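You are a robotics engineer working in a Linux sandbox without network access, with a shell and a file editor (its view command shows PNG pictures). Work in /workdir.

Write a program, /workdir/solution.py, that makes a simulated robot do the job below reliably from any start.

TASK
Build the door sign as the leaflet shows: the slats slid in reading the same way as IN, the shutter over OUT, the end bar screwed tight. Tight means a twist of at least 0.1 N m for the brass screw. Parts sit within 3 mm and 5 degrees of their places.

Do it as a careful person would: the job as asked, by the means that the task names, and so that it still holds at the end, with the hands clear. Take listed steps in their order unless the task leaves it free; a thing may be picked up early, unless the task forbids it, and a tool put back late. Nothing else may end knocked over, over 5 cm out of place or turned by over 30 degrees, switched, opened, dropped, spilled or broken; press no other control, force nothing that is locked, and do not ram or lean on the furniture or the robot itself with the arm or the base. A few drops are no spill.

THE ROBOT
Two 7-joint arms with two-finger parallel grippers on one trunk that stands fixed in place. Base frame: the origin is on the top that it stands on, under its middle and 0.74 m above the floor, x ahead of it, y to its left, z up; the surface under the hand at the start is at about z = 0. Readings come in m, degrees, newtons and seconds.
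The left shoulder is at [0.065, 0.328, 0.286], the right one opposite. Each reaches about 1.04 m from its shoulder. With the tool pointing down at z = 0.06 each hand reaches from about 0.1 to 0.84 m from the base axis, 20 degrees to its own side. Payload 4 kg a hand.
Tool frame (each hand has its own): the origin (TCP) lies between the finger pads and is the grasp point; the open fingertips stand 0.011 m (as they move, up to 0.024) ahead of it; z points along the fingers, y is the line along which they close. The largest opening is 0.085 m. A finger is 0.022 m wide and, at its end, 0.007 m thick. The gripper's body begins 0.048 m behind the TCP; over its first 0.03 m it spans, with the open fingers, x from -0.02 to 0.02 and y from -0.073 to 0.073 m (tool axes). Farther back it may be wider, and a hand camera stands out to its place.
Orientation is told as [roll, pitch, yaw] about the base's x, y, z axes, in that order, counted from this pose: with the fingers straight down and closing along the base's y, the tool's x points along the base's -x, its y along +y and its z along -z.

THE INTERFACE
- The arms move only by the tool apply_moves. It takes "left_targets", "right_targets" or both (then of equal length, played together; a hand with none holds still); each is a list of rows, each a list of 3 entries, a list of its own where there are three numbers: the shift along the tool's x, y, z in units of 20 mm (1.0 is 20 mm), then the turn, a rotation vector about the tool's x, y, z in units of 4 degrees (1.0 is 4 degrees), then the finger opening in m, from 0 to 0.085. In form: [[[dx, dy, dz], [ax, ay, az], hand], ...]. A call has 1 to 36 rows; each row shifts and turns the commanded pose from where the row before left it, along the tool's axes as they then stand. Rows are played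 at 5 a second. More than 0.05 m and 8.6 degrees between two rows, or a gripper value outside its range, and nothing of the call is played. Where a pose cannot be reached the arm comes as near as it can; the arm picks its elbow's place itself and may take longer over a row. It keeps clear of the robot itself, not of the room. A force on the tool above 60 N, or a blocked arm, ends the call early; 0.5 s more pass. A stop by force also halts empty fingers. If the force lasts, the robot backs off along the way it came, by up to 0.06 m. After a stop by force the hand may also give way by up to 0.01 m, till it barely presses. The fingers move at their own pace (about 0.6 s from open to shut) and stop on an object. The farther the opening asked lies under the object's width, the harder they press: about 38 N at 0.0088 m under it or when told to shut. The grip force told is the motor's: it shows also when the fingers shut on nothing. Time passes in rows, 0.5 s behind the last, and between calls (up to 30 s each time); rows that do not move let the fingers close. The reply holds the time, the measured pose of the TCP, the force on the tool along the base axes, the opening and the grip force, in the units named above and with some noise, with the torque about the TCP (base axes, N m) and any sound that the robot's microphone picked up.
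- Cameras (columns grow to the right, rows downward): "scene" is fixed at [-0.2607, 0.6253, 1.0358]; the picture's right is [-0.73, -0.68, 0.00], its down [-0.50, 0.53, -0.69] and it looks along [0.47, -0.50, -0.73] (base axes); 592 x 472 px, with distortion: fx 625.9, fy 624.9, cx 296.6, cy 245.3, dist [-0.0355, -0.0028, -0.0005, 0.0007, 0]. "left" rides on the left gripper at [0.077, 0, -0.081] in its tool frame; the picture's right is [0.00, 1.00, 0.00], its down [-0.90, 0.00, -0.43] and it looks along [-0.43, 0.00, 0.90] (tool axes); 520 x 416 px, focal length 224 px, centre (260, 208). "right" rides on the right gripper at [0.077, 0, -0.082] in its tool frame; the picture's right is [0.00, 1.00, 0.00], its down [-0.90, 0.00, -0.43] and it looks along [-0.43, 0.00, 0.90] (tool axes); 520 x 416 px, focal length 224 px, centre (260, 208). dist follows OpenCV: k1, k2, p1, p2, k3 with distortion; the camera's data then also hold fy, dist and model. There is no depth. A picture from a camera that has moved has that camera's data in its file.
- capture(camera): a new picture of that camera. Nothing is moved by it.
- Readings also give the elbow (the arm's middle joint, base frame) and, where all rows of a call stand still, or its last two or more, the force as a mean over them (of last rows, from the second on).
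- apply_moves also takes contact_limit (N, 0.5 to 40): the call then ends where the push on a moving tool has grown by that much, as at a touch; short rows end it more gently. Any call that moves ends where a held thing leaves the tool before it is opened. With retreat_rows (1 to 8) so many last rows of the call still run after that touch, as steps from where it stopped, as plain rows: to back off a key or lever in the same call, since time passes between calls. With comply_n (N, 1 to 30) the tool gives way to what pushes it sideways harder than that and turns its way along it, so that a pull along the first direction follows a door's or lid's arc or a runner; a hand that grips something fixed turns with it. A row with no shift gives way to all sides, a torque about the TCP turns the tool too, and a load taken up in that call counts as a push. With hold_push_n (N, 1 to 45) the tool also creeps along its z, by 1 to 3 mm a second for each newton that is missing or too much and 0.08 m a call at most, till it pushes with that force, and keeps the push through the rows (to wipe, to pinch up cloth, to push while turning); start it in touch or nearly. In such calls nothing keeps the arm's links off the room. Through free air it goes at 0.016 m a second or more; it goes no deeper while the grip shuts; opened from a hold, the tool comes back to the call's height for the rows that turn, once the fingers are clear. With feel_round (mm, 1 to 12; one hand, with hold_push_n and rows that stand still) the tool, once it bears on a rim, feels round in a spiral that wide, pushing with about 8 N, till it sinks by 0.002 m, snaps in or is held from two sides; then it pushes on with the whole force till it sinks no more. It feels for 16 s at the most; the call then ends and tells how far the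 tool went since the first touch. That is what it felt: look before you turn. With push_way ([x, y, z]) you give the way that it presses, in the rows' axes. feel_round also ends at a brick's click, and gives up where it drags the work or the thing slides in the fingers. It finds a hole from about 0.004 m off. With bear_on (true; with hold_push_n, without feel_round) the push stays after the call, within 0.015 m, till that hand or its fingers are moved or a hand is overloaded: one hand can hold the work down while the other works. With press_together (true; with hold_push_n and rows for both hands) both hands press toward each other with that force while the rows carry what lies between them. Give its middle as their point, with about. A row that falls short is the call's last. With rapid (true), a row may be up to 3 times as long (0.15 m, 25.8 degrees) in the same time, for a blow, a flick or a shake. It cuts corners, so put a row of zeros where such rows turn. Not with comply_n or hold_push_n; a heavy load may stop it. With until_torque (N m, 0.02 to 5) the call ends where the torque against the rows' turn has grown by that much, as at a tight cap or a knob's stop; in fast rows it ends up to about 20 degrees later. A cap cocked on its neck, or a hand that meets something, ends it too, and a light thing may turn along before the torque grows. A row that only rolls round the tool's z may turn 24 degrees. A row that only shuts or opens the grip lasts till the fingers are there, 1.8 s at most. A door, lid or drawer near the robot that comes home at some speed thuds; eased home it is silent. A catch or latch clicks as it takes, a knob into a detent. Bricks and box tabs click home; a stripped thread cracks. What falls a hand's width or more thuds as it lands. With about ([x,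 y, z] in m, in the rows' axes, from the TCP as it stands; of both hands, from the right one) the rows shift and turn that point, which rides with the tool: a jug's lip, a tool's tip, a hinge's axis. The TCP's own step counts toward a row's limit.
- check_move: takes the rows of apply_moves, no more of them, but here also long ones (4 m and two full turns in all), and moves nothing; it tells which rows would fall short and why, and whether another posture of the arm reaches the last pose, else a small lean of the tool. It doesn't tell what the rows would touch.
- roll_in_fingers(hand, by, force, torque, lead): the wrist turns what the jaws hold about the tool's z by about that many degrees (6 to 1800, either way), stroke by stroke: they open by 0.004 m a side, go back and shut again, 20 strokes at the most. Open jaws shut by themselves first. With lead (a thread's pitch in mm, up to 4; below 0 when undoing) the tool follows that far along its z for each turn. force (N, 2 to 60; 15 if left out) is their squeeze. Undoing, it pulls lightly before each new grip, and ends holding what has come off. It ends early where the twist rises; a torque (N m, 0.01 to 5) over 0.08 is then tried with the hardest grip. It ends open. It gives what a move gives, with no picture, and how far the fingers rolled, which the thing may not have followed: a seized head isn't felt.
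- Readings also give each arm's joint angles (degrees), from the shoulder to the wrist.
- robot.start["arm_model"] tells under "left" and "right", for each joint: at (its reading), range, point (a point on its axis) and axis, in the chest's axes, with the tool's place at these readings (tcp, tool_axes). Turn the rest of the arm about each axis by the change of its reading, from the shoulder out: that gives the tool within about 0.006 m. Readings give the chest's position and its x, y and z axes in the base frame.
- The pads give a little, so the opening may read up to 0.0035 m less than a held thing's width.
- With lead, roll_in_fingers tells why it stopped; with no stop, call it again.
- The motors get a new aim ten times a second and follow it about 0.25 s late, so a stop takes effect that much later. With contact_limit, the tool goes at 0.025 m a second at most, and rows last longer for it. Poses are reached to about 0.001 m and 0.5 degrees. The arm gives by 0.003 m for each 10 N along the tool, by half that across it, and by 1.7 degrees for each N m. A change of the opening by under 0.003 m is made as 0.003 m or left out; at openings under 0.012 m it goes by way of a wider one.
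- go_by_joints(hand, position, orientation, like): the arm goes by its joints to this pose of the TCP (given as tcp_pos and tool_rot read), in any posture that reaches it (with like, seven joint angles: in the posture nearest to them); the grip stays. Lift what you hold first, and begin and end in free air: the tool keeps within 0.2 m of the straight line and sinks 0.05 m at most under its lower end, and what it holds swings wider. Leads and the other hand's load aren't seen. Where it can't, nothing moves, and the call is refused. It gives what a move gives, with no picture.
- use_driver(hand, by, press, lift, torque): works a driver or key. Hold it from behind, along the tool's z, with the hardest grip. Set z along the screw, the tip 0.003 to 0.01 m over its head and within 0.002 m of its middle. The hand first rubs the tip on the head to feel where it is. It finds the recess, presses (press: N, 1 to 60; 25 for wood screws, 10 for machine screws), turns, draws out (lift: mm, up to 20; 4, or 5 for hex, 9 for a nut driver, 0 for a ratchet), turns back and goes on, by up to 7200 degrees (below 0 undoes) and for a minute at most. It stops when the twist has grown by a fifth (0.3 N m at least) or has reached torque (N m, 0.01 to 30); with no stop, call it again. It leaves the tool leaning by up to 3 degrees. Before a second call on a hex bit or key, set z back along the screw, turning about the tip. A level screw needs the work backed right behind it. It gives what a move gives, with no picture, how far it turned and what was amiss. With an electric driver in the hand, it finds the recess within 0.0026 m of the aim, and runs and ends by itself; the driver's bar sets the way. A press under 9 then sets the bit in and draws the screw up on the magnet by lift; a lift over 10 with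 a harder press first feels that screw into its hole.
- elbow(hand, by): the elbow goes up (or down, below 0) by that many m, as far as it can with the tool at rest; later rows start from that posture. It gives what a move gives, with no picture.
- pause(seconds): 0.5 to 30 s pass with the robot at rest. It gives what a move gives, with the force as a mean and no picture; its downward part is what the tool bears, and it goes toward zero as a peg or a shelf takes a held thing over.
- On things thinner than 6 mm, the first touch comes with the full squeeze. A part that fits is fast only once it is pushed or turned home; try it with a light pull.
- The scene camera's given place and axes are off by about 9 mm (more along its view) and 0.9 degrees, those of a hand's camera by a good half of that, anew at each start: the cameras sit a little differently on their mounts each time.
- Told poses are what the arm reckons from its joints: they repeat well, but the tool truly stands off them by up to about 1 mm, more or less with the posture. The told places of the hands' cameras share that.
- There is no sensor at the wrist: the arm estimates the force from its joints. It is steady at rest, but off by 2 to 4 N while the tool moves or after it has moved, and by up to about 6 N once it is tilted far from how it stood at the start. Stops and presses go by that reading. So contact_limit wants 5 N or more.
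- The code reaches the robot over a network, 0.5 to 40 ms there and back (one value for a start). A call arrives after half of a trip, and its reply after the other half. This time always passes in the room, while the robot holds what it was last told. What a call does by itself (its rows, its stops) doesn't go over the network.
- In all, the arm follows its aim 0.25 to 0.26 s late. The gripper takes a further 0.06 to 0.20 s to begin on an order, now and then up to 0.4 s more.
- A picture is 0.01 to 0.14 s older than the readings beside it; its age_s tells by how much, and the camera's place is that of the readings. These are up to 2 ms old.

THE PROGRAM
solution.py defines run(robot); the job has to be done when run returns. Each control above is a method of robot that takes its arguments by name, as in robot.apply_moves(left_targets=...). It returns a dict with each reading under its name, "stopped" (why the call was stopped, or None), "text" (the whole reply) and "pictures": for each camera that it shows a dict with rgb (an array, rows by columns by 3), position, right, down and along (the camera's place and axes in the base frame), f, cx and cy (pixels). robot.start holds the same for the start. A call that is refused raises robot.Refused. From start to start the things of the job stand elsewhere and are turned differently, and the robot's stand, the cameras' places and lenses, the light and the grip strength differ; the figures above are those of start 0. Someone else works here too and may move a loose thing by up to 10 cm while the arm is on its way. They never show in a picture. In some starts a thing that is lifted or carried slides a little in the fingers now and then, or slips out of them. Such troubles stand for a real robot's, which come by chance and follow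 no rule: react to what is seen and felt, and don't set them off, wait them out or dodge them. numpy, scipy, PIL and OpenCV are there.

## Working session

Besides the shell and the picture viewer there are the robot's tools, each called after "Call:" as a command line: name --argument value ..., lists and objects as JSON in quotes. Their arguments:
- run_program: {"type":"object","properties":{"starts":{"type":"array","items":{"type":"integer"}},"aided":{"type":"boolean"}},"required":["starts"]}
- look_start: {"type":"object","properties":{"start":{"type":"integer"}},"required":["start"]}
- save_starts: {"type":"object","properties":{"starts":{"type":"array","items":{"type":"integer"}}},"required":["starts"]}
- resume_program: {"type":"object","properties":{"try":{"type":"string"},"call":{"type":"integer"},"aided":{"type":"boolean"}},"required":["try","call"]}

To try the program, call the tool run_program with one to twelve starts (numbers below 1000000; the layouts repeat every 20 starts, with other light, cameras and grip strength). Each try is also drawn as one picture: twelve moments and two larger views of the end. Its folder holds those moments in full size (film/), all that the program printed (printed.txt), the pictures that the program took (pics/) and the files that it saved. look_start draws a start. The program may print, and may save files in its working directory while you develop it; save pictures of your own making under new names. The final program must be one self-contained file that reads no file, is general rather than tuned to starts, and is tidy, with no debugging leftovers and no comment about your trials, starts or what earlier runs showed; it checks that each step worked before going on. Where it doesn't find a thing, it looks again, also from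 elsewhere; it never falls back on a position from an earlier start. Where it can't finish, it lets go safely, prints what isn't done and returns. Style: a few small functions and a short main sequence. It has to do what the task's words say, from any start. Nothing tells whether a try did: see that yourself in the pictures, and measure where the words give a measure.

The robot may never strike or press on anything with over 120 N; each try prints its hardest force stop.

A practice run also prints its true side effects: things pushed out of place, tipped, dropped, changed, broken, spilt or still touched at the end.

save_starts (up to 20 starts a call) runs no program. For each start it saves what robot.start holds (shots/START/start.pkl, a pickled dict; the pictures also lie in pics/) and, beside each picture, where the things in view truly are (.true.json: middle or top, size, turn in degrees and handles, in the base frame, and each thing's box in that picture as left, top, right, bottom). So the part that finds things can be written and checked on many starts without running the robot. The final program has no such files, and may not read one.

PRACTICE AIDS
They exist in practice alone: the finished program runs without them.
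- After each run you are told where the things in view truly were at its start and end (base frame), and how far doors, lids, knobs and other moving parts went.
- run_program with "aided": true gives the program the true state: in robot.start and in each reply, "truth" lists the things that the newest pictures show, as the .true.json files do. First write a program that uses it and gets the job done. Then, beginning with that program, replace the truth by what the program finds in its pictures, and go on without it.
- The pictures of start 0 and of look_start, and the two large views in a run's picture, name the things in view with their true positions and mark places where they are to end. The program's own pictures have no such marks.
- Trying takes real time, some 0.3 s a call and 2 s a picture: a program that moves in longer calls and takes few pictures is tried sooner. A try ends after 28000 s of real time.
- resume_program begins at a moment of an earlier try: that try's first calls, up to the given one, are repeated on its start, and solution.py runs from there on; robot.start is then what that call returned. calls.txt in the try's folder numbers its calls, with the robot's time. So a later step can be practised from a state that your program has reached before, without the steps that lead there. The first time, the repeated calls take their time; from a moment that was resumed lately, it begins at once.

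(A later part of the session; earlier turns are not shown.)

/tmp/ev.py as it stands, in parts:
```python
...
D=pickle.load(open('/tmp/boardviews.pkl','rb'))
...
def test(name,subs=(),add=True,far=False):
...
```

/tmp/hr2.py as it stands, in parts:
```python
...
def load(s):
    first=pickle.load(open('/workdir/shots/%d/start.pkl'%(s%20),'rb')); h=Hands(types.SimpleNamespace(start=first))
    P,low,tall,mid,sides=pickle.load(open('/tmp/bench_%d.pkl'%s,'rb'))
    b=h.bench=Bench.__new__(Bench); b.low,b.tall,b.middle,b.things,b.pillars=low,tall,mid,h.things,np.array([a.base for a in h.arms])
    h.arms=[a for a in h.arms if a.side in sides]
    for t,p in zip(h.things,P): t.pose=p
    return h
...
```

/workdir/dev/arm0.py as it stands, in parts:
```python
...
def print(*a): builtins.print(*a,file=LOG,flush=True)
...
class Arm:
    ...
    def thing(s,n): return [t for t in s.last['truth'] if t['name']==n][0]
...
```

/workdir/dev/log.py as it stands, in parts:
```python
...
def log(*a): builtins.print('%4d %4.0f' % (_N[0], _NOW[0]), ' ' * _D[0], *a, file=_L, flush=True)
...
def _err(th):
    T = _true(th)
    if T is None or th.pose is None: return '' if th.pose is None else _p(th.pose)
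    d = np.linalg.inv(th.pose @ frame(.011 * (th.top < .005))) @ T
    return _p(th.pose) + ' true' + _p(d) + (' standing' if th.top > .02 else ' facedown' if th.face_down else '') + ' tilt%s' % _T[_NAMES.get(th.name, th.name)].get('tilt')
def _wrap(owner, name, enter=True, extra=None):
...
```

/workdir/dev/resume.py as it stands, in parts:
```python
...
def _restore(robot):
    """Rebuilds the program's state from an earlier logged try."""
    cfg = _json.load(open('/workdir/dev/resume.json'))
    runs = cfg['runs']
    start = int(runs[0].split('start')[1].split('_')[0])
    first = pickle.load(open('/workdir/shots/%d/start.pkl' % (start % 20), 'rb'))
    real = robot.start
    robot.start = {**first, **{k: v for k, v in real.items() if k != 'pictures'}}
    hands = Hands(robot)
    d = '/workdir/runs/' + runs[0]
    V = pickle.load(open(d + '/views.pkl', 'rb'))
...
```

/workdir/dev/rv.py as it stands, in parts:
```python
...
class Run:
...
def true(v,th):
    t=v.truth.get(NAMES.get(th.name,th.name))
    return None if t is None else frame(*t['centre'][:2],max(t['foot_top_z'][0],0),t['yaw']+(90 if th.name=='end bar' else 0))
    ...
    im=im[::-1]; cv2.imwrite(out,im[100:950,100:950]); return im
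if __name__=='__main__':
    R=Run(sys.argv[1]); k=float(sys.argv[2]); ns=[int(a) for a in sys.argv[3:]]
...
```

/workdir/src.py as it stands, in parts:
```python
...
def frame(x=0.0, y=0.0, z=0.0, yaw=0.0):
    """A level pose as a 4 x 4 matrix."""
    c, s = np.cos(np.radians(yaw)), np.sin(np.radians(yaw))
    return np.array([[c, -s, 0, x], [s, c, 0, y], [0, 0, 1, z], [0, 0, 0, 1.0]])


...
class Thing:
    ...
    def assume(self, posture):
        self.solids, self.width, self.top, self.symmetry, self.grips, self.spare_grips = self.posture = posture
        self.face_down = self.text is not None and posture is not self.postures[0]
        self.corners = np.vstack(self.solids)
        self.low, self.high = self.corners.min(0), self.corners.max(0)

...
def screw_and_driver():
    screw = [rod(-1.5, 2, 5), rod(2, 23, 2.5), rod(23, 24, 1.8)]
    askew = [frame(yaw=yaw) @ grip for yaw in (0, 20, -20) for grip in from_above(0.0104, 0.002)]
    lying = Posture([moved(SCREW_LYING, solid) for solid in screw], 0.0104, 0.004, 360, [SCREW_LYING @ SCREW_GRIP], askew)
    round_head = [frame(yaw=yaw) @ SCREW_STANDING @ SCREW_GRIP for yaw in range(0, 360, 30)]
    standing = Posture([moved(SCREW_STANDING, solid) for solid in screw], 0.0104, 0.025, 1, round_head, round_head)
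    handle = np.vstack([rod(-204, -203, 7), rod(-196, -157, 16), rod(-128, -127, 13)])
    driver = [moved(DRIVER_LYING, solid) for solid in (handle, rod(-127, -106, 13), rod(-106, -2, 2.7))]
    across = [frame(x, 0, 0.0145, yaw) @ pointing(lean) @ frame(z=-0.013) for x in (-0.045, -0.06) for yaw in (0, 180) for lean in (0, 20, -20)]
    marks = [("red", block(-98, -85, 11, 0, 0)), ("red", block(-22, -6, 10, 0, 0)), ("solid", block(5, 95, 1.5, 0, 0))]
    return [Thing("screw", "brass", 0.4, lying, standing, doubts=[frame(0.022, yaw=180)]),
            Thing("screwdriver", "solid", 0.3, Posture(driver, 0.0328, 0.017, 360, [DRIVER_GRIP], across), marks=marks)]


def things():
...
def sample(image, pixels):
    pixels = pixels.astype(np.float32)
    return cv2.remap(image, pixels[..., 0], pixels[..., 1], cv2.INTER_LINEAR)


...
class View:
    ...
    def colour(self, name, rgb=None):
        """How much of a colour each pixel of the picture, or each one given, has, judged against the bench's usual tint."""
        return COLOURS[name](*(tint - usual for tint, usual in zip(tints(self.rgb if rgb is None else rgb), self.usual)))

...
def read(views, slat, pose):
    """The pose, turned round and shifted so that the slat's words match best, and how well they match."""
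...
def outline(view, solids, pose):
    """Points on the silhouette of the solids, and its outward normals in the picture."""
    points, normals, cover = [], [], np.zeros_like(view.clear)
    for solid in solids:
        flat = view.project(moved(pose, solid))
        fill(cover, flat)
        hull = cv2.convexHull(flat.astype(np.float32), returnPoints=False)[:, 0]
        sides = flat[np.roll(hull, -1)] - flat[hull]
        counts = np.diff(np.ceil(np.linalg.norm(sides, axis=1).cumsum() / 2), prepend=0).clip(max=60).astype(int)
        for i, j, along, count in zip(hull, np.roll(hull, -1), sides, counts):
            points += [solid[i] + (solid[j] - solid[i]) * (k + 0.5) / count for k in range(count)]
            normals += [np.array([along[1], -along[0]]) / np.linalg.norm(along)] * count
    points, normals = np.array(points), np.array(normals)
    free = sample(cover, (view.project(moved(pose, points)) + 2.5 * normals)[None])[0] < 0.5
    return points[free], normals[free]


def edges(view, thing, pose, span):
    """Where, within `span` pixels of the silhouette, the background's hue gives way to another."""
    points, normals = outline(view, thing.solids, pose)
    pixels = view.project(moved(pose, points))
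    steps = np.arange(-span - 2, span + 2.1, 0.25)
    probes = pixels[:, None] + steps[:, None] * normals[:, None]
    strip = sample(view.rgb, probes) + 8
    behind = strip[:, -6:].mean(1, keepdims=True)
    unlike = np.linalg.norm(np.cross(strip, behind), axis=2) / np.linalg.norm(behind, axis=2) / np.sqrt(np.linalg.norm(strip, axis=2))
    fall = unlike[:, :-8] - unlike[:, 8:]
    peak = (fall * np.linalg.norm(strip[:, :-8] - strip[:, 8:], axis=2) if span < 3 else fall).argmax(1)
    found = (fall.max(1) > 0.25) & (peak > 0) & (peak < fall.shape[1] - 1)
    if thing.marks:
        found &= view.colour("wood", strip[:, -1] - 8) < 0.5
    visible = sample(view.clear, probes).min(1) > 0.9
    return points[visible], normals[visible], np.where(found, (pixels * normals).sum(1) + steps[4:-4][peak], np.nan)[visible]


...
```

View /tmp/o.png

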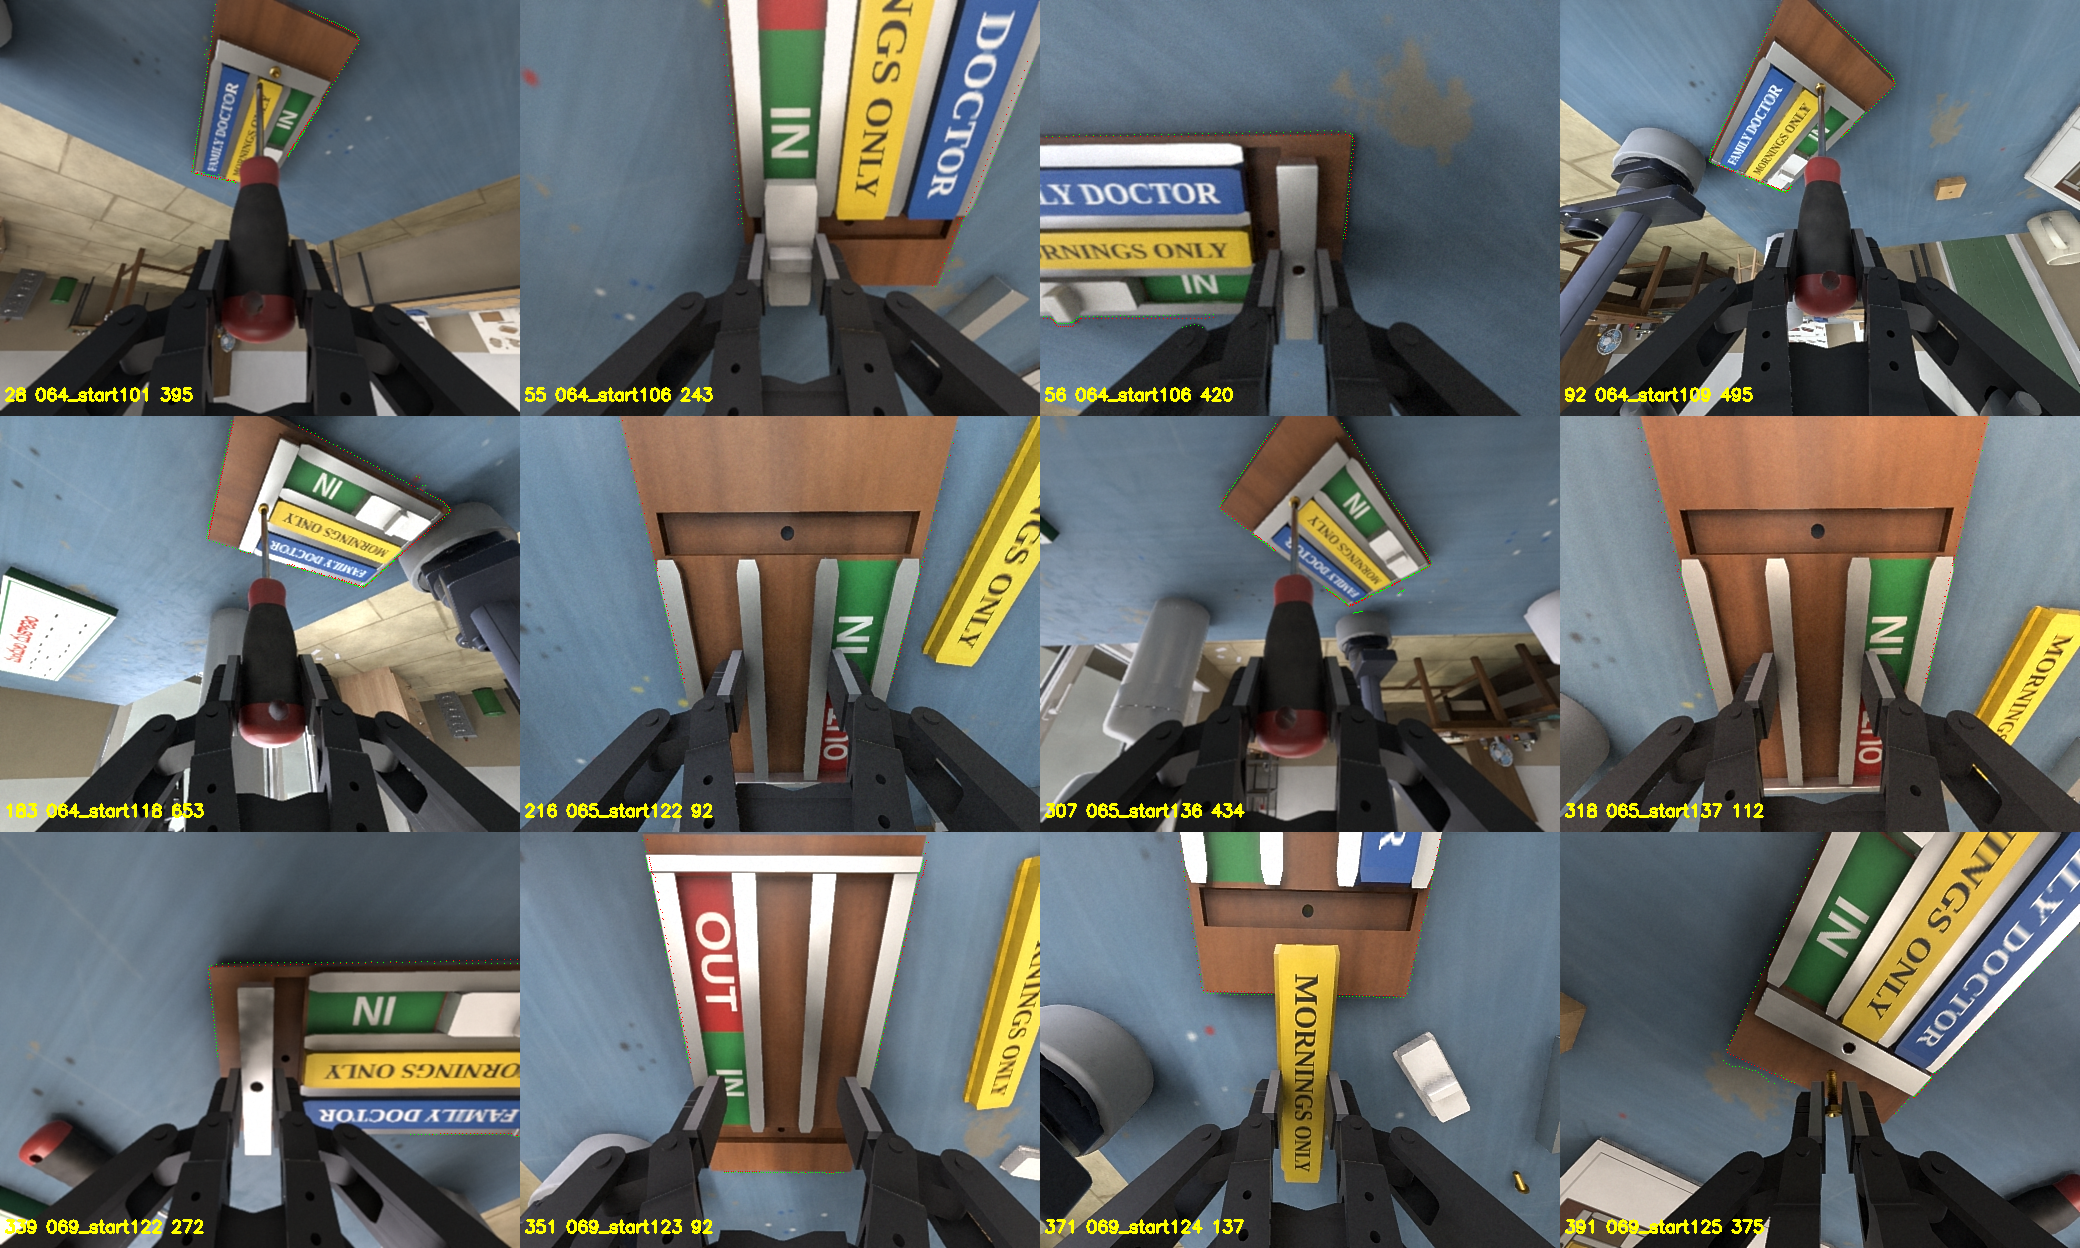

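```bash
cd /workdir; cat > /tmp/ev4.py <<'E'
import sys; sys.path.insert(0,'/tmp')
import ev; from ev import *; from ev3 import V
def show(r): print('   ',[(i,np.round(r[i],1).tolist()) for i in range(len(D)) if (r[i,0]<.6 or np.hypot(*r[i,1:3])>3.3)])
show(test('2,2',V(2,2)))
show(test('3,2',V(3,2)))
show(test('2,1',V(2,1)))
show(test('2,2 wide',V(2,2)+[('(10, 6, 3, 2) if thing.marks','(10, 10, 6, 3, 2) if thing.marks')]))
test('far base',add=False,far=True)
test('far 2,2',V(2,2),far=True)
E
python3 /tmp/ev4.py
```

```text
2,2
  driver  fail 6/227 share p1 0.50 p5 0.68 p50 0.91 | err p50 0.87 p95 2.21 max 2.9 | yaw p95 0.90 max 1.6
  empty   fail 2/136 share p1 0.54 p5 0.86 p50 0.96 | err p50 0.77 p95 1.70 max 4.9 | yaw p95 0.64 max 1.1
  other   fail 3/165 share p1 0.51 p5 0.65 p50 0.94 | err p50 0.71 p95 1.83 max 3.3 | yaw p95 0.62 max 1.2
    [(24, [0.5, 0.5, -0.0, -0.8]), (30, [0.5, 1.5, -0.9, -0.8]), (55, [0.1, -7.1, 2.4, 0.4]), (56, [0.6, -1.1, 3.1, 0.3]), (90, [0.5, 0.6, -1.2, -0.4]), (92, [0.6, 0.6, -0.2, -0.3]), (191, [0.6, -0.5, -0.0, 0.1]), (216, [1.0, -4.5, 0.8, -0.2]), (307, [0.5, 0.7, 1.2, 0.7]), (318, [0.1, -12.9, -1.2, -0.6]), (351, [0.5, -1.6, 11.0, 0.4]), (360, [0.6, -0.2, 2.0, 1.0]), (371, [0.4, 0.4, 12.4, 0.3]), (394, [0.5, -1.0, -0.6, -0.3]), (430, [0.5, -1.2, -0.5, 0.5]), (432, [0.5, -0.8, -0.7, -0.2]), (513, [1.0, -4.9, -0.5, -0.3]), (521, [0.6, -0.5, -0.3, 0.2])]
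3,2
  driver  fail 6/227 share p1 0.50 p5 0.68 p50 0.91 | err p50 0.87 p95 2.31 max 3.5 | yaw p95 0.91 max 1.6
  empty   fail 2/136 share p1 0.53 p5 0.86 p50 0.96 | err p50 0.76 p95 1.72 max 4.4 | yaw p95 0.63 max 1.1
  other   fail 0/165 share p1 0.63 p5 0.72 p50 0.94 | err p50 0.72 p95 1.97 max 3.0 | yaw p95 0.65 max 1.2
    [(24, [0.5, 0.6, 0.0, -0.8]), (30, [0.5, 1.6, -0.9, -0.8]), (56, [0.6, -1.1, 2.8, 0.1]), (92, [0.5, 0.6, -0.1, -0.3]), (216, [1.0, -3.4, 0.8, -0.1]), (307, [0.5, 0.7, 1.2, 0.7]), (318, [0.1, -11.8, -1.0, -0.3]), (351, [0.4, -1.5, 11.0, 0.4]), (360, [0.6, -0.2, 2.0, 1.0]), (394, [0.5, -1.0, -0.7, -0.3]), (430, [0.5, -1.4, -0.5, 0.4]), (486, [0.7, 0.4, 3.3, 0.2]), (513, [1.0, -4.4, -0.5, -0.3]), (521, [0.8, -3.4, -0.3, 0.5])]
2,1
  driver  fail 0/227 share p1 0.72 p5 0.79 p50 0.92 | err p50 0.91 p95 2.06 max 2.8 | yaw p95 0.74 max 1.6
  empty   fail 2/136 share p1 0.54 p5 0.79 p50 0.91 | err p50 0.78 p95 1.92 max 4.8 | yaw p95 0.58 max 1.1
  other   fail 2/165 share p1 0.56 p5 0.77 p50 0.95 | err p50 0.70 p95 1.64 max 2.9 | yaw p95 0.59 max 1.1
    [(55, [0.1, -7.5, 2.4, 0.4]), (216, [1.0, -4.5, 0.8, -0.1]), (318, [0.1, -13.2, -1.2, -0.6]), (351, [0.5, -0.0, 10.4, 0.2]), (371, [0.4, 0.6, 12.4, 0.4]), (513, [1.0, -4.8, -0.5, -0.3])]
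2,2 wide
  driver  fail 5/227 share p1 0.51 p5 0.67 p50 0.91 | err p50 0.87 p95 2.24 max 2.9 | yaw p95 0.89 max 1.6
  empty   fail 2/136 share p1 0.54 p5 0.86 p50 0.96 | err p50 0.75 p95 1.69 max 4.8 | yaw p95 0.64 max 1.1
  other   fail 2/165 share p1 0.56 p5 0.69 p50 0.94 | err p50 0.71 p95 1.90 max 3.3 | yaw p95 0.61 max 1.2
    [(24, [0.6, 0.7, -0.0, -0.8]), (30, [0.5, 1.5, -0.9, -0.9]), (56, [0.6, -1.0, 3.1, 0.3]), (90, [0.5, 0.6, -1.2, -0.5]), (92, [0.6, 0.5, -0.1, -0.3]), (191, [0.6, -0.5, -0.0, 0.1]), (216, [1.0, -4.5, 0.8, -0.2]), (307, [0.5, 0.7, 1.2, 0.7]), (318, [0.1, -13.0, -1.2, -0.6]), (351, [0.5, -1.6, 11.0, 0.4]), (360, [0.6, -0.1, 2.0, 1.0]), (371, [0.4, 0.4, 12.4, 0.3]), (394, [0.5, -1.0, -0.6, -0.3]), (430, [0.5, -1.4, -0.6, 0.4]), (432, [0.5, -0.8, -0.6, -0.1]), (513, [1.0, -4.8, -0.5, -0.2]), (521, [0.6, -0.5, -0.3, 0.2])]
far base
  driver  accepted 77 wrong 31 worst wrong share [0.89 0.9  0.91 0.92]
  empty   accepted 28 wrong 9 worst wrong share [0.64 0.64 0.8  0.95]
  other   accepted 24 wrong 7 worst wrong share [0.67 0.86 0.87 0.94]
far 2,2
  driver  accepted 95 wrong 21 worst wrong share [0.87 0.9  0.93 0.94]
  empty   accepted 32 wrong 10 worst wrong share [0.74 0.76 0.77 0.96]
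  other   accepted 31 wrong 12 worst wrong share [0.75 0.82 0.86 0.92]
```

```bash
cd /workdir; cat > /tmp/ev5.py <<'E'
import sys; sys.path.insert(0,'/tmp')
import ev; from ev import *; from ev3 import V
a=test('base',add=False); b=test('2,1',V(2,1)); c=test('2,1 no parts',V(2,1),add=False); d=test('3,1',V(3,1))
for name,z in (('2,1',b),('3,1',d)):
  for g in ('name slat','hours slat','shutter','end bar','screw',None):
    k=np.array([x['load']==g for x in D])&(a[:,0]>.7)&(z[:,0]>.7); e=(z-a)[k]
    print(name,g,k.sum(),'diff mean',e[:,1:].mean(0).round(2),'sd',e[:,1:].std(0).round(2),'| old',a[k,1:].mean(0).round(2),a[k,1:].std(0).round(2),'new',z[k,1:].mean(0).round(2),z[k,1:].std(0).round(2))
r=test('far 2,1',V(2,1),far=True)
print([(i,D[i]['load'],np.round(r[i],1).tolist()) for i in range(len(D)) if r[i,0]>.55 and np.hypot(*r[i,1:3])>3])
E
python3 /tmp/ev5.py
```

```text
base
  driver  fail 28/227 share p1 0.34 p5 0.43 p50 0.81 | err p50 1.19 p95 6.90 max 8.2 | yaw p95 0.90 max 1.2
  empty   fail 3/136 share p1 0.22 p5 0.68 p50 0.84 | err p50 0.73 p95 1.72 max 2.6 | yaw p95 0.68 max 1.1
  other   fail 11/165 share p1 0.33 p5 0.51 p50 0.93 | err p50 0.73 p95 2.02 max 2.7 | yaw p95 0.63 max 1.2
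2,1
  driver  fail 0/227 share p1 0.72 p5 0.79 p50 0.92 | err p50 0.91 p95 2.06 max 2.8 | yaw p95 0.74 max 1.6
  empty   fail 2/136 share p1 0.54 p5 0.79 p50 0.91 | err p50 0.78 p95 1.92 max 4.8 | yaw p95 0.58 max 1.1
  other   fail 2/165 share p1 0.56 p5 0.77 p50 0.95 | err p50 0.70 p95 1.64 max 2.9 | yaw p95 0.59 max 1.1
2,1 no parts
  driver  fail 0/227 share p1 0.72 p5 0.79 p50 0.91 | err p50 0.90 p95 2.06 max 2.9 | yaw p95 0.77 max 1.6
  empty   fail 2/136 share p1 0.54 p5 0.79 p50 0.91 | err p50 0.78 p95 1.92 max 4.8 | yaw p95 0.58 max 1.1
  other   fail 2/165 share p1 0.56 p5 0.77 p50 0.95 | err p50 0.70 p95 1.63 max 2.9 | yaw p95 0.60 max 1.1
3,1
  driver  fail 3/227 share p1 0.56 p5 0.76 p50 0.90 | err p50 0.91 p95 2.40 max 3.4 | yaw p95 0.83 max 1.6
  empty   fail 2/136 share p1 0.52 p5 0.82 p50 0.93 | err p50 0.76 p95 1.87 max 4.5 | yaw p95 0.58 max 1.1
  other   fail 0/165 share p1 0.68 p5 0.80 p50 0.95 | err p50 0.70 p95 1.88 max 2.8 | yaw p95 0.62 max 1.2
2,1 name slat 34 diff mean [ 0.08 -0.05 -0.04] sd [0.21 0.08 0.11] | old [-0.03  0.35  0.08] [0.69 0.62 0.31] new [0.05 0.3  0.03] [0.68 0.63 0.3 ]
2,1 hours slat 33 diff mean [ 0.16 -0.01 -0.01] sd [0.24 0.05 0.08] | old [-0.04  0.09 -0.03] [0.68 0.69 0.32] new [ 0.13  0.08 -0.04] [0.64 0.66 0.32]
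2,1 shutter 31 diff mean [0.36 0.05 0.07] sd [0.29 0.07 0.08] | old [-0.28 -0.11 -0.19] [0.79 0.58 0.39] new [ 0.08 -0.07 -0.12] [0.71 0.58 0.39]
2,1 end bar 23 diff mean [ 0.09 -0.08 -0.04] sd [0.2  0.64 0.16] | old [0.26 0.16 0.04] [0.5  0.9  0.34] new [ 0.36  0.09 -0.  ] [0.51 0.73 0.32]
2,1 screw 25 diff mean [ 0.22  0.1  -0.03] sd [0.25 0.4  0.13] | old [-0.14  0.03  0.09] [0.5  0.81 0.37] new [0.08 0.13 0.06] [0.52 0.69 0.35]
2,1 None 126 diff mean [ 0.24  0.09 -0.01] sd [0.71 0.31 0.19] | old [-0.04  0.07  0.01] [0.64 0.7  0.39] new [ 0.2   0.16 -0.  ] [0.83 0.69 0.36]
3,1 name slat 34 diff mean [ 0.05 -0.03 -0.03] sd [0.16 0.07 0.09] | old [-0.03  0.35  0.08] [0.69 0.62 0.31] new [0.02 0.32 0.05] [0.72 0.63 0.31]
3,1 hours slat 33 diff mean [ 0.13 -0.01 -0.02] sd [0.2  0.05 0.08] | old [-0.04  0.09 -0.03] [0.68 0.69 0.32] new [ 0.09  0.08 -0.04] [0.65 0.67 0.31]
3,1 shutter 31 diff mean [0.28 0.03 0.05] sd [0.28 0.07 0.07] | old [-0.28 -0.11 -0.19] [0.79 0.58 0.39] new [ 0.   -0.08 -0.14] [0.73 0.58 0.4 ]
3,1 end bar 23 diff mean [ 0.11 -0.01 -0.03] sd [0.13 0.3  0.12] | old [0.26 0.16 0.04] [0.5  0.9  0.34] new [0.38 0.15 0.  ] [0.53 0.84 0.33]
3,1 screw 25 diff mean [ 0.19  0.07 -0.01] sd [0.19 0.22 0.11] | old [-0.14  0.03  0.09] [0.5  0.81 0.37] new [0.05 0.09 0.07] [0.51 0.76 0.37]
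3,1 None 127 diff mean [ 0.2   0.07 -0.01] sd [0.65 0.26 0.18] | old [-0.04  0.07  0.01] [0.64 0.7  0.38] new [0.16 0.14 0.  ] [0.8  0.67 0.37]
far 2,1
  driver  accepted 99 wrong 23 worst wrong share [0.87 0.88 0.91 0.97]
  empty   accepted 32 wrong 10 worst wrong share [0.73 0.76 0.82 0.93]
  other   accepted 32 wrong 13 worst wrong share [0.86 0.87 0.89 0.97]
[(42, 'screwdriver', [0.6, -0.3, -13.2, 0.4]), (49, None, [0.6, -55.7, -10.2, -0.0]), (75, 'screwdriver', [0.6, -0.4, 35.1, 1.0]), (85, None, [0.7, 0.6, 12.8, -0.3]), (109, 'screwdriver', [0.8, -47.4, -0.0, 0.4]), (114, 'screwdriver', [0.7, -52.4, -0.0, 0.5]), (121, 'name slat', [0.6, 46.6, 0.8, 0.1]), (129, 'screwdriver', [0.7, 0.7, -7.1, -0.2]), (137, None, [0.8, -55.4, -0.2, 0.3]), (145, 'screwdriver', [0.6, 0.3, 10.3, -0.2]), (148, 'screwdriver', [0.7, -54.1, -0.1, -0.5]), (149, 'screwdriver', [1.0, -48.6, -0.7, -0.4]), (173, 'shutter', [0.6, -0.0, -7.5, 0.4]), (198, 'screwdriver', [0.7, 0.2, 11.8, 0.4]), (208, 'end bar', [0.9, -40.2, -0.4, -0.2]), (213, 'screwdriver', [0.6, -49.2, -36.8, -0.9]), (214, 'screwdriver', [0.7, -48.2, -9.2, -0.8]), (224, 'screw', [0.8, -59.6, 0.8, 0.4]), (228, None, [0.6, -0.9, -12.1, 0.4]), (229, 'name slat', [0.6, 0.1, -11.9, -0.1]), (247, 'screw', [0.6, 0.1, 44.1, -0.2]), (248, 'screwdriver', [0.6, 0.9, -9.7, 0.2]), (259, None, [0.6, 0.7, 12.0, -0.3]), (286, 'screwdriver', [0.8, -52.6, 0.2, -0.8]), (300, None, [0.9, -48.7, 1.1, 0.7]), (306, 'screw', [1.0, -49.8, -0.3, 0.3]), (322, 'end bar', [0.8, -34.4, 0.8, 0.2]), (326, 'screwdriver', [0.6, -0.7, -24.6, -0.2]), (331, 'screwdriver', [0.9, -48.2, 0.9, -0.1]), (335, None, [0.6, -55.8, 0.1, 1.3]), (339, 'end bar', [0.6, -0.3, -34.3, -1.4]), (353, 'name slat', [0.6, 0.3, -41.5, 0.1]), (364, 'screwdriver', [0.8, -1.1, 45.0, 1.0]),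 (375, 'screwdriver', [0.8, -48.5, -8.3, -0.1]), (382, 'screwdriver', [0.9, -46.6, 0.6, -0.3]), (398, 'screwdriver', [0.6, 34.1, -0.2, -0.2]), (405, 'hours slat', [0.9, 45.0, -1.2, -0.4]), (410, 'screwdriver', [0.6, -50.0, 11.5, 0.3]), (420, None, [0.6, -0.8, -10.7, -0.1]), (433, 'screwdriver', [0.8, 0.8, 42.0, -0.4]), (445, 'screwdriver', [0.9, -51.7, 0.2, 0.0]), (457, 'shutter', [0.9, 15.7, 0.5, -0.1]), (470, None, [0.7, 5.5, -0.2, 0.4]), (488, 'screwdriver', [0.6, -0.2, -27.6, 0.4]), (513, None, [0.8, 18.2, -0.7, -0.3]), (519, 'screw', [0.8, -59.9, 0.0, 0.2])]
```

```bash
cd /workdir; cat > /tmp/ev6.py <<'E'
import sys; sys.path.insert(0,'/tmp')
import ev; from ev import *; from ev3 import V
W='view.colour("wood", strip[:, -1] - 8) < 0.5'
for name,new in (('solid','view.colour("solid", strip[:, -1] - 8) < 0.9'),('grey','view.colour("wood", strip[:, -1] - 8) + view.colour("grey", strip[:, -1] - 8) < 0.5')):
    S=V(2,1)+[(W,new)]
    r=test(name,S,add=False); print('   ',[(i,np.round(r[i],1).tolist()) for i in range(len(D)) if (r[i,0]<.6 or np.hypot(*r[i,1:3])>3.3)])
    r=test('far',S,add=False,far=True)
    print([(i,D[i]['load'],np.round(r[i],1).tolist()) for i in range(len(D)) if r[i,0]>.55 and np.hypot(*r[i,1:3])>3])
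E
python3 /tmp/ev6.py
```

```text
solid
  driver  fail 0/227 share p1 0.63 p5 0.73 p50 0.91 | err p50 0.90 p95 2.06 max 2.8 | yaw p95 0.77 max 1.6
  empty   fail 1/136 share p1 0.69 p5 0.81 p50 0.92 | err p50 0.78 p95 1.92 max 4.8 | yaw p95 0.59 max 1.1
  other   fail 1/165 share p1 0.66 p5 0.77 p50 0.95 | err p50 0.70 p95 1.63 max 2.9 | yaw p95 0.59 max 1.1
    [(55, [0.1, -6.4, 2.4, 0.4]), (216, [1.0, -4.5, 0.8, -0.1]), (318, [0.1, -13.2, -1.2, -0.6]), (513, [1.0, -4.8, -0.5, -0.3]), (522, [0.6, -1.8, 0.7, 0.2])]
far
  driver  accepted 83 wrong 2 worst wrong share [0.45 0.52 0.56 0.57]
  empty   accepted 21 wrong 2 worst wrong share [0.38 0.5  0.71 0.72]
  other   accepted 24 wrong 5 worst wrong share [0.75 0.86 0.87 0.89]
[(121, 'name slat', [0.6, 40.2, 1.0, 0.2]), (208, 'end bar', [0.9, -40.2, -0.4, -0.2]), (322, 'end bar', [0.8, -35.0, 0.8, 0.2]), (326, 'screwdriver', [0.6, -0.5, -25.7, 0.5]), (360, 'screwdriver', [0.6, 2.3, 2.0, 0.9]), (405, 'hours slat', [0.9, 44.9, -1.2, -0.4]), (457, 'shutter', [0.9, 14.2, 0.5, -0.1]), (470, None, [0.7, 5.5, -0.2, 0.4]), (513, None, [0.7, 13.5, -0.7, -0.3])]
grey
  driver  fail 0/227 share p1 0.70 p5 0.77 p50 0.91 | err p50 0.90 p95 2.05 max 2.8 | yaw p95 0.77 max 1.6
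  empty   fail 2/136 share p1 0.52 p5 0.79 p50 0.91 | err p50 0.78 p95 1.88 max 4.8 | yaw p95 0.60 max 1.1
  other   fail 1/165 share p1 0.68 p5 0.79 p50 0.95 | err p50 0.70 p95 1.63 max 2.9 | yaw p95 0.60 max 1.1
    [(52, [0.4, 0.6, 2.3, 0.4]), (55, [0.2, -2.5, 2.4, 0.4]), (216, [1.0, -4.5, 0.8, -0.1]), (318, [0.1, -12.6, -1.2, -0.6]), (513, [1.0, -4.8, -0.5, -0.3])]
far
  driver  accepted 88 wrong 6 worst wrong share [0.57 0.59 0.62 0.62]
  empty   accepted 22 wrong 2 worst wrong share [0.49 0.51 0.74 0.76]
  other   accepted 29 wrong 7 worst wrong share [0.78 0.82 0.87 0.89]
[(121, 'name slat', [0.6, 46.6, 1.0, 0.2]), (145, 'screwdriver', [0.6, 0.5, 35.1, -0.2]), (208, 'end bar', [0.9, -40.2, -0.4, -0.2]), (322, 'end bar', [0.8, -34.3, 0.8, 0.2]), (326, 'screwdriver', [0.6, -0.7, -18.5, -1.1]), (329, 'screwdriver', [0.6, 1.5, -13.9, -0.2]), (339, 'end bar', [0.6, -0.3, -34.3, -1.4]), (353, 'name slat', [0.6, 0.5, -41.4, 0.1]), (360, 'screwdriver', [0.6, 2.4, 2.0, 0.9]), (405, 'hours slat', [0.9, 45.0, -1.2, -0.4]), (433, 'screwdriver', [0.6, 0.7, 34.3, -0.3]), (457, 'shutter', [0.8, 13.1, 0.5, -0.1]), (470, None, [0.7, 4.5, -0.2, 0.4]), (488, 'screwdriver', [0.6, -0.2, -27.3, 0.4]), (513, None, [0.8, 18.2, -0.7, -0.3])]
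```

```bash
cd /workdir; cat > /tmp/ds2.py <<'E'
import sys,re; sys.path.insert(0,'/workdir/dev')
from rv import *
import random
random.seed(1)
D=[]
for d in sorted(glob.glob('/workdir/runs/06[459]*')):
    R=Run(os.path.basename(d)); log=open(d+'/log.txt').read()
    for th in things()[1:]:
        L=re.findall(r'confirm +v(\d+) %s -> (\w+) s([\d.]+) (\S+) true(\S+)(.*)'%th.name,log)
        L=[l for l in L if l[1]=='True']
        odd=[l for l in L if 'tilt0' not in l[5] and 'tilt82' not in l[5] and 'tilt1' !=l[5].strip()][:3]
        for l in random.sample(L,min(len(L),3))+odd:
            n=int(l[0]); v=R[n]; T=true(v,th)
            if T is None: continue
            pose=[float(x) for x in re.findall(r'-?[\d.]+',l[3]+'')][:4]
            if ' p' in l[3] or len(pose)<4: continue
            v.arm.load=None; v.d=None; v.truth=None; v.raw=None; v.clear=v.clear.astype(np.uint8)
            D.append(dict(run=d[-12:],n=n,name=th.name,view=v,T=T,pose=frame(*np.array(pose[:3])/1e3,pose[3]),note=l[5]))
print(len(D)); pickle.dump(D,open('/tmp/partviews.pkl','wb'))
E
python3 /tmp/ds2.py; cat > /tmp/pv.py <<'E'
import os; os.environ['OMP_NUM_THREADS']='1'
import sys,re,pickle,types; sys.path.insert(0,'/workdir/dev'); sys.path.insert(0,'/workdir')
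import numpy as np, src, cv2
cv2.setNumThreads(1)
from multiprocessing import Pool
D=pickle.load(open('/tmp/partviews.pkl','rb'))
SRC=open('/workdir/src.py').read()
def one(a):
    i,off=a; x=D[i]; f=M['frame']; th=[t for t in M['things']() if t.name==x['name']][0]
    if 'standing' in x['note'] or 'facedown' in x['note']: th.assume(th.postures[1])
    x['view'].clear=x['view'].clear.astype(np.float32)
    p,s=M['fit']([x['view']],th,x['pose']@f(*off))
    e=np.linalg.inv(p@f(.011*(th.top<.005)))@x['T']; a=M['heading'](e); a=M['wrap'](2*a)/2
    return s/th.least,e[0,3]*1e3,e[1,3]*1e3,0 if th.name=='screw' else a
def test(name,subs=()):
    global M; s=SRC
    for a,b in subs: assert a in s,a; s=s.replace(a,b)
    M={}; exec(s,M)
    rs=np.random.RandomState(0); offs=[(rs.randn()*.001,rs.randn()*.001,0,rs.randn()*1.5) for _ in D]
    with Pool(2) as P: r=np.array(P.map(one,list(enumerate(offs)),8))
    print(name)
    for g in ('name slat','hours slat','shutter','end bar','screw','screwdriver'):
        k=np.array([x['name']==g for x in D]); ok=k&(r[:,0]>1)
        print('  %-11s fail %d/%d share/least p5 %.2f p50 %.2f | rms x %.2f y %.2f yaw %.2f max %s'%(g,(k&~ok).sum(),k.sum(),*np.percentile(r[k,0],[5,50]),*np.sqrt((r[ok,1:]**2).mean(0)),abs(r[ok,1:]).max(0).round(1)),flush=True)
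    return r
if __name__=='__main__':
    A=[('+ 2.5 * normals','+ 1.5 * normals')]
    B=[('fall = unlike[:, :-8] - unlike[:, 8:]','unlike = np.tanh(np.maximum.accumulate(unlike[:, ::-1], 1)[:, ::-1] / 2) * 2\n    fall = unlike[:, :-8] - unlike[:, 8:]')]
    C=[('view.colour("wood", strip[:, -1] - 8) < 0.5','view.colour("solid", strip[:, -1] - 8) < 0.9')]
    test('base'); test('A',A); test('AB',A+B); test('ABC',A+B+C)
E
python3 /tmp/pv.py
```

```text
626
base
  name slat   fail 0/102 share/least p5 1.26 p50 1.41 | rms x 0.59 y 0.57 yaw 0.52 max [1.8 1.7 2.9]
  hours slat  fail 0/102 share/least p5 1.21 p50 1.33 | rms x 1.20 y 0.83 yaw 0.30 max [2.2 2.  0.7]
  shutter     fail 0/102 share/least p5 1.42 p50 1.98 | rms x 2.29 y 19.42 yaw 4.88 max [ 21.4 195.9  49.1]
  end bar     fail 0/102 share/least p5 1.61 p50 2.23 | rms x 0.97 y 0.56 yaw 0.39 max [2.9 1.8 1.2]
  screw       fail 0/98 share/least p5 1.78 p50 2.16 | rms x 0.90 y 0.61 yaw 0.00 max [2.3 2.  0. ]
  screwdriver fail 0/120 share/least p5 1.84 p50 2.36 | rms x 1.91 y 0.71 yaw 0.78 max [4.2 1.6 2.1]
A
  name slat   fail 0/102 share/least p5 1.26 p50 1.41 | rms x 0.60 y 0.58 yaw 0.49 max [1.9 1.7 2.9]
  hours slat  fail 0/102 share/least p5 1.24 p50 1.33 | rms x 1.20 y 0.81 yaw 0.31 max [2.2 1.9 0.8]
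  shutter     fail 0/102 share/least p5 1.64 p50 2.15 | rms x 2.38 y 19.46 yaw 4.88 max [ 22.2 196.3  49.2]
  end bar     fail 0/102 share/least p5 1.61 p50 2.23 | rms x 0.97 y 0.56 yaw 0.39 max [2.9 1.8 1.2]
  screw       fail 0/98 share/least p5 1.74 p50 2.19 | rms x 0.92 y 0.60 yaw 0.00 max [2.2 1.9 0. ]
  screwdriver fail 0/120 share/least p5 1.84 p50 2.39 | rms x 1.91 y 0.72 yaw 0.78 max [4.3 1.6 2.1]
AB
  name slat   fail 0/102 share/least p5 1.30 p50 1.42 | rms x 0.60 y 0.59 yaw 0.43 max [1.6 1.7 2.8]
  hours slat  fail 0/102 share/least p5 1.31 p50 1.46 | rms x 1.16 y 0.82 yaw 0.30 max [2.2 2.1 0.8]
  shutter     fail 0/102 share/least p5 1.73 p50 2.16 | rms x 2.33 y 19.46 yaw 4.90 max [ 22.2 196.3  49.3]
  end bar     fail 0/102 share/least p5 1.65 p50 2.23 | rms x 0.97 y 0.55 yaw 0.41 max [2.9 1.8 1.2]
  screw       fail 0/98 share/least p5 2.11 p50 2.44 | rms x 0.83 y 0.58 yaw 0.00 max [1.9 2.7 0. ]
  screwdriver fail 0/120 share/least p5 1.84 p50 2.33 | rms x 1.96 y 0.71 yaw 0.76 max [4.4 1.9 2. ]
ABC
  name slat   fail 0/102 share/least p5 1.30 p50 1.42 | rms x 0.60 y 0.59 yaw 0.43 max [1.6 1.7 2.8]
  hours slat  fail 0/102 share/least p5 1.31 p50 1.46 | rms x 1.16 y 0.82 yaw 0.30 max [2.2 2.1 0.8]
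  shutter     fail 0/102 share/least p5 1.73 p50 2.16 | rms x 2.33 y 19.46 yaw 4.90 max [ 22.2 196.3  49.3]
  end bar     fail 0/102 share/least p5 1.65 p50 2.23 | rms x 0.97 y 0.55 yaw 0.41 max [2.9 1.8 1.2]
  screw       fail 0/98 share/least p5 2.11 p50 2.44 | rms x 0.83 y 0.58 yaw 0.00 max [1.9 2.7 0. ]
  screwdriver fail 0/120 share/least p5 1.80 p50 2.29 | rms x 1.94 y 0.80 yaw 0.83 max [4.4 4.2 3.7]
```

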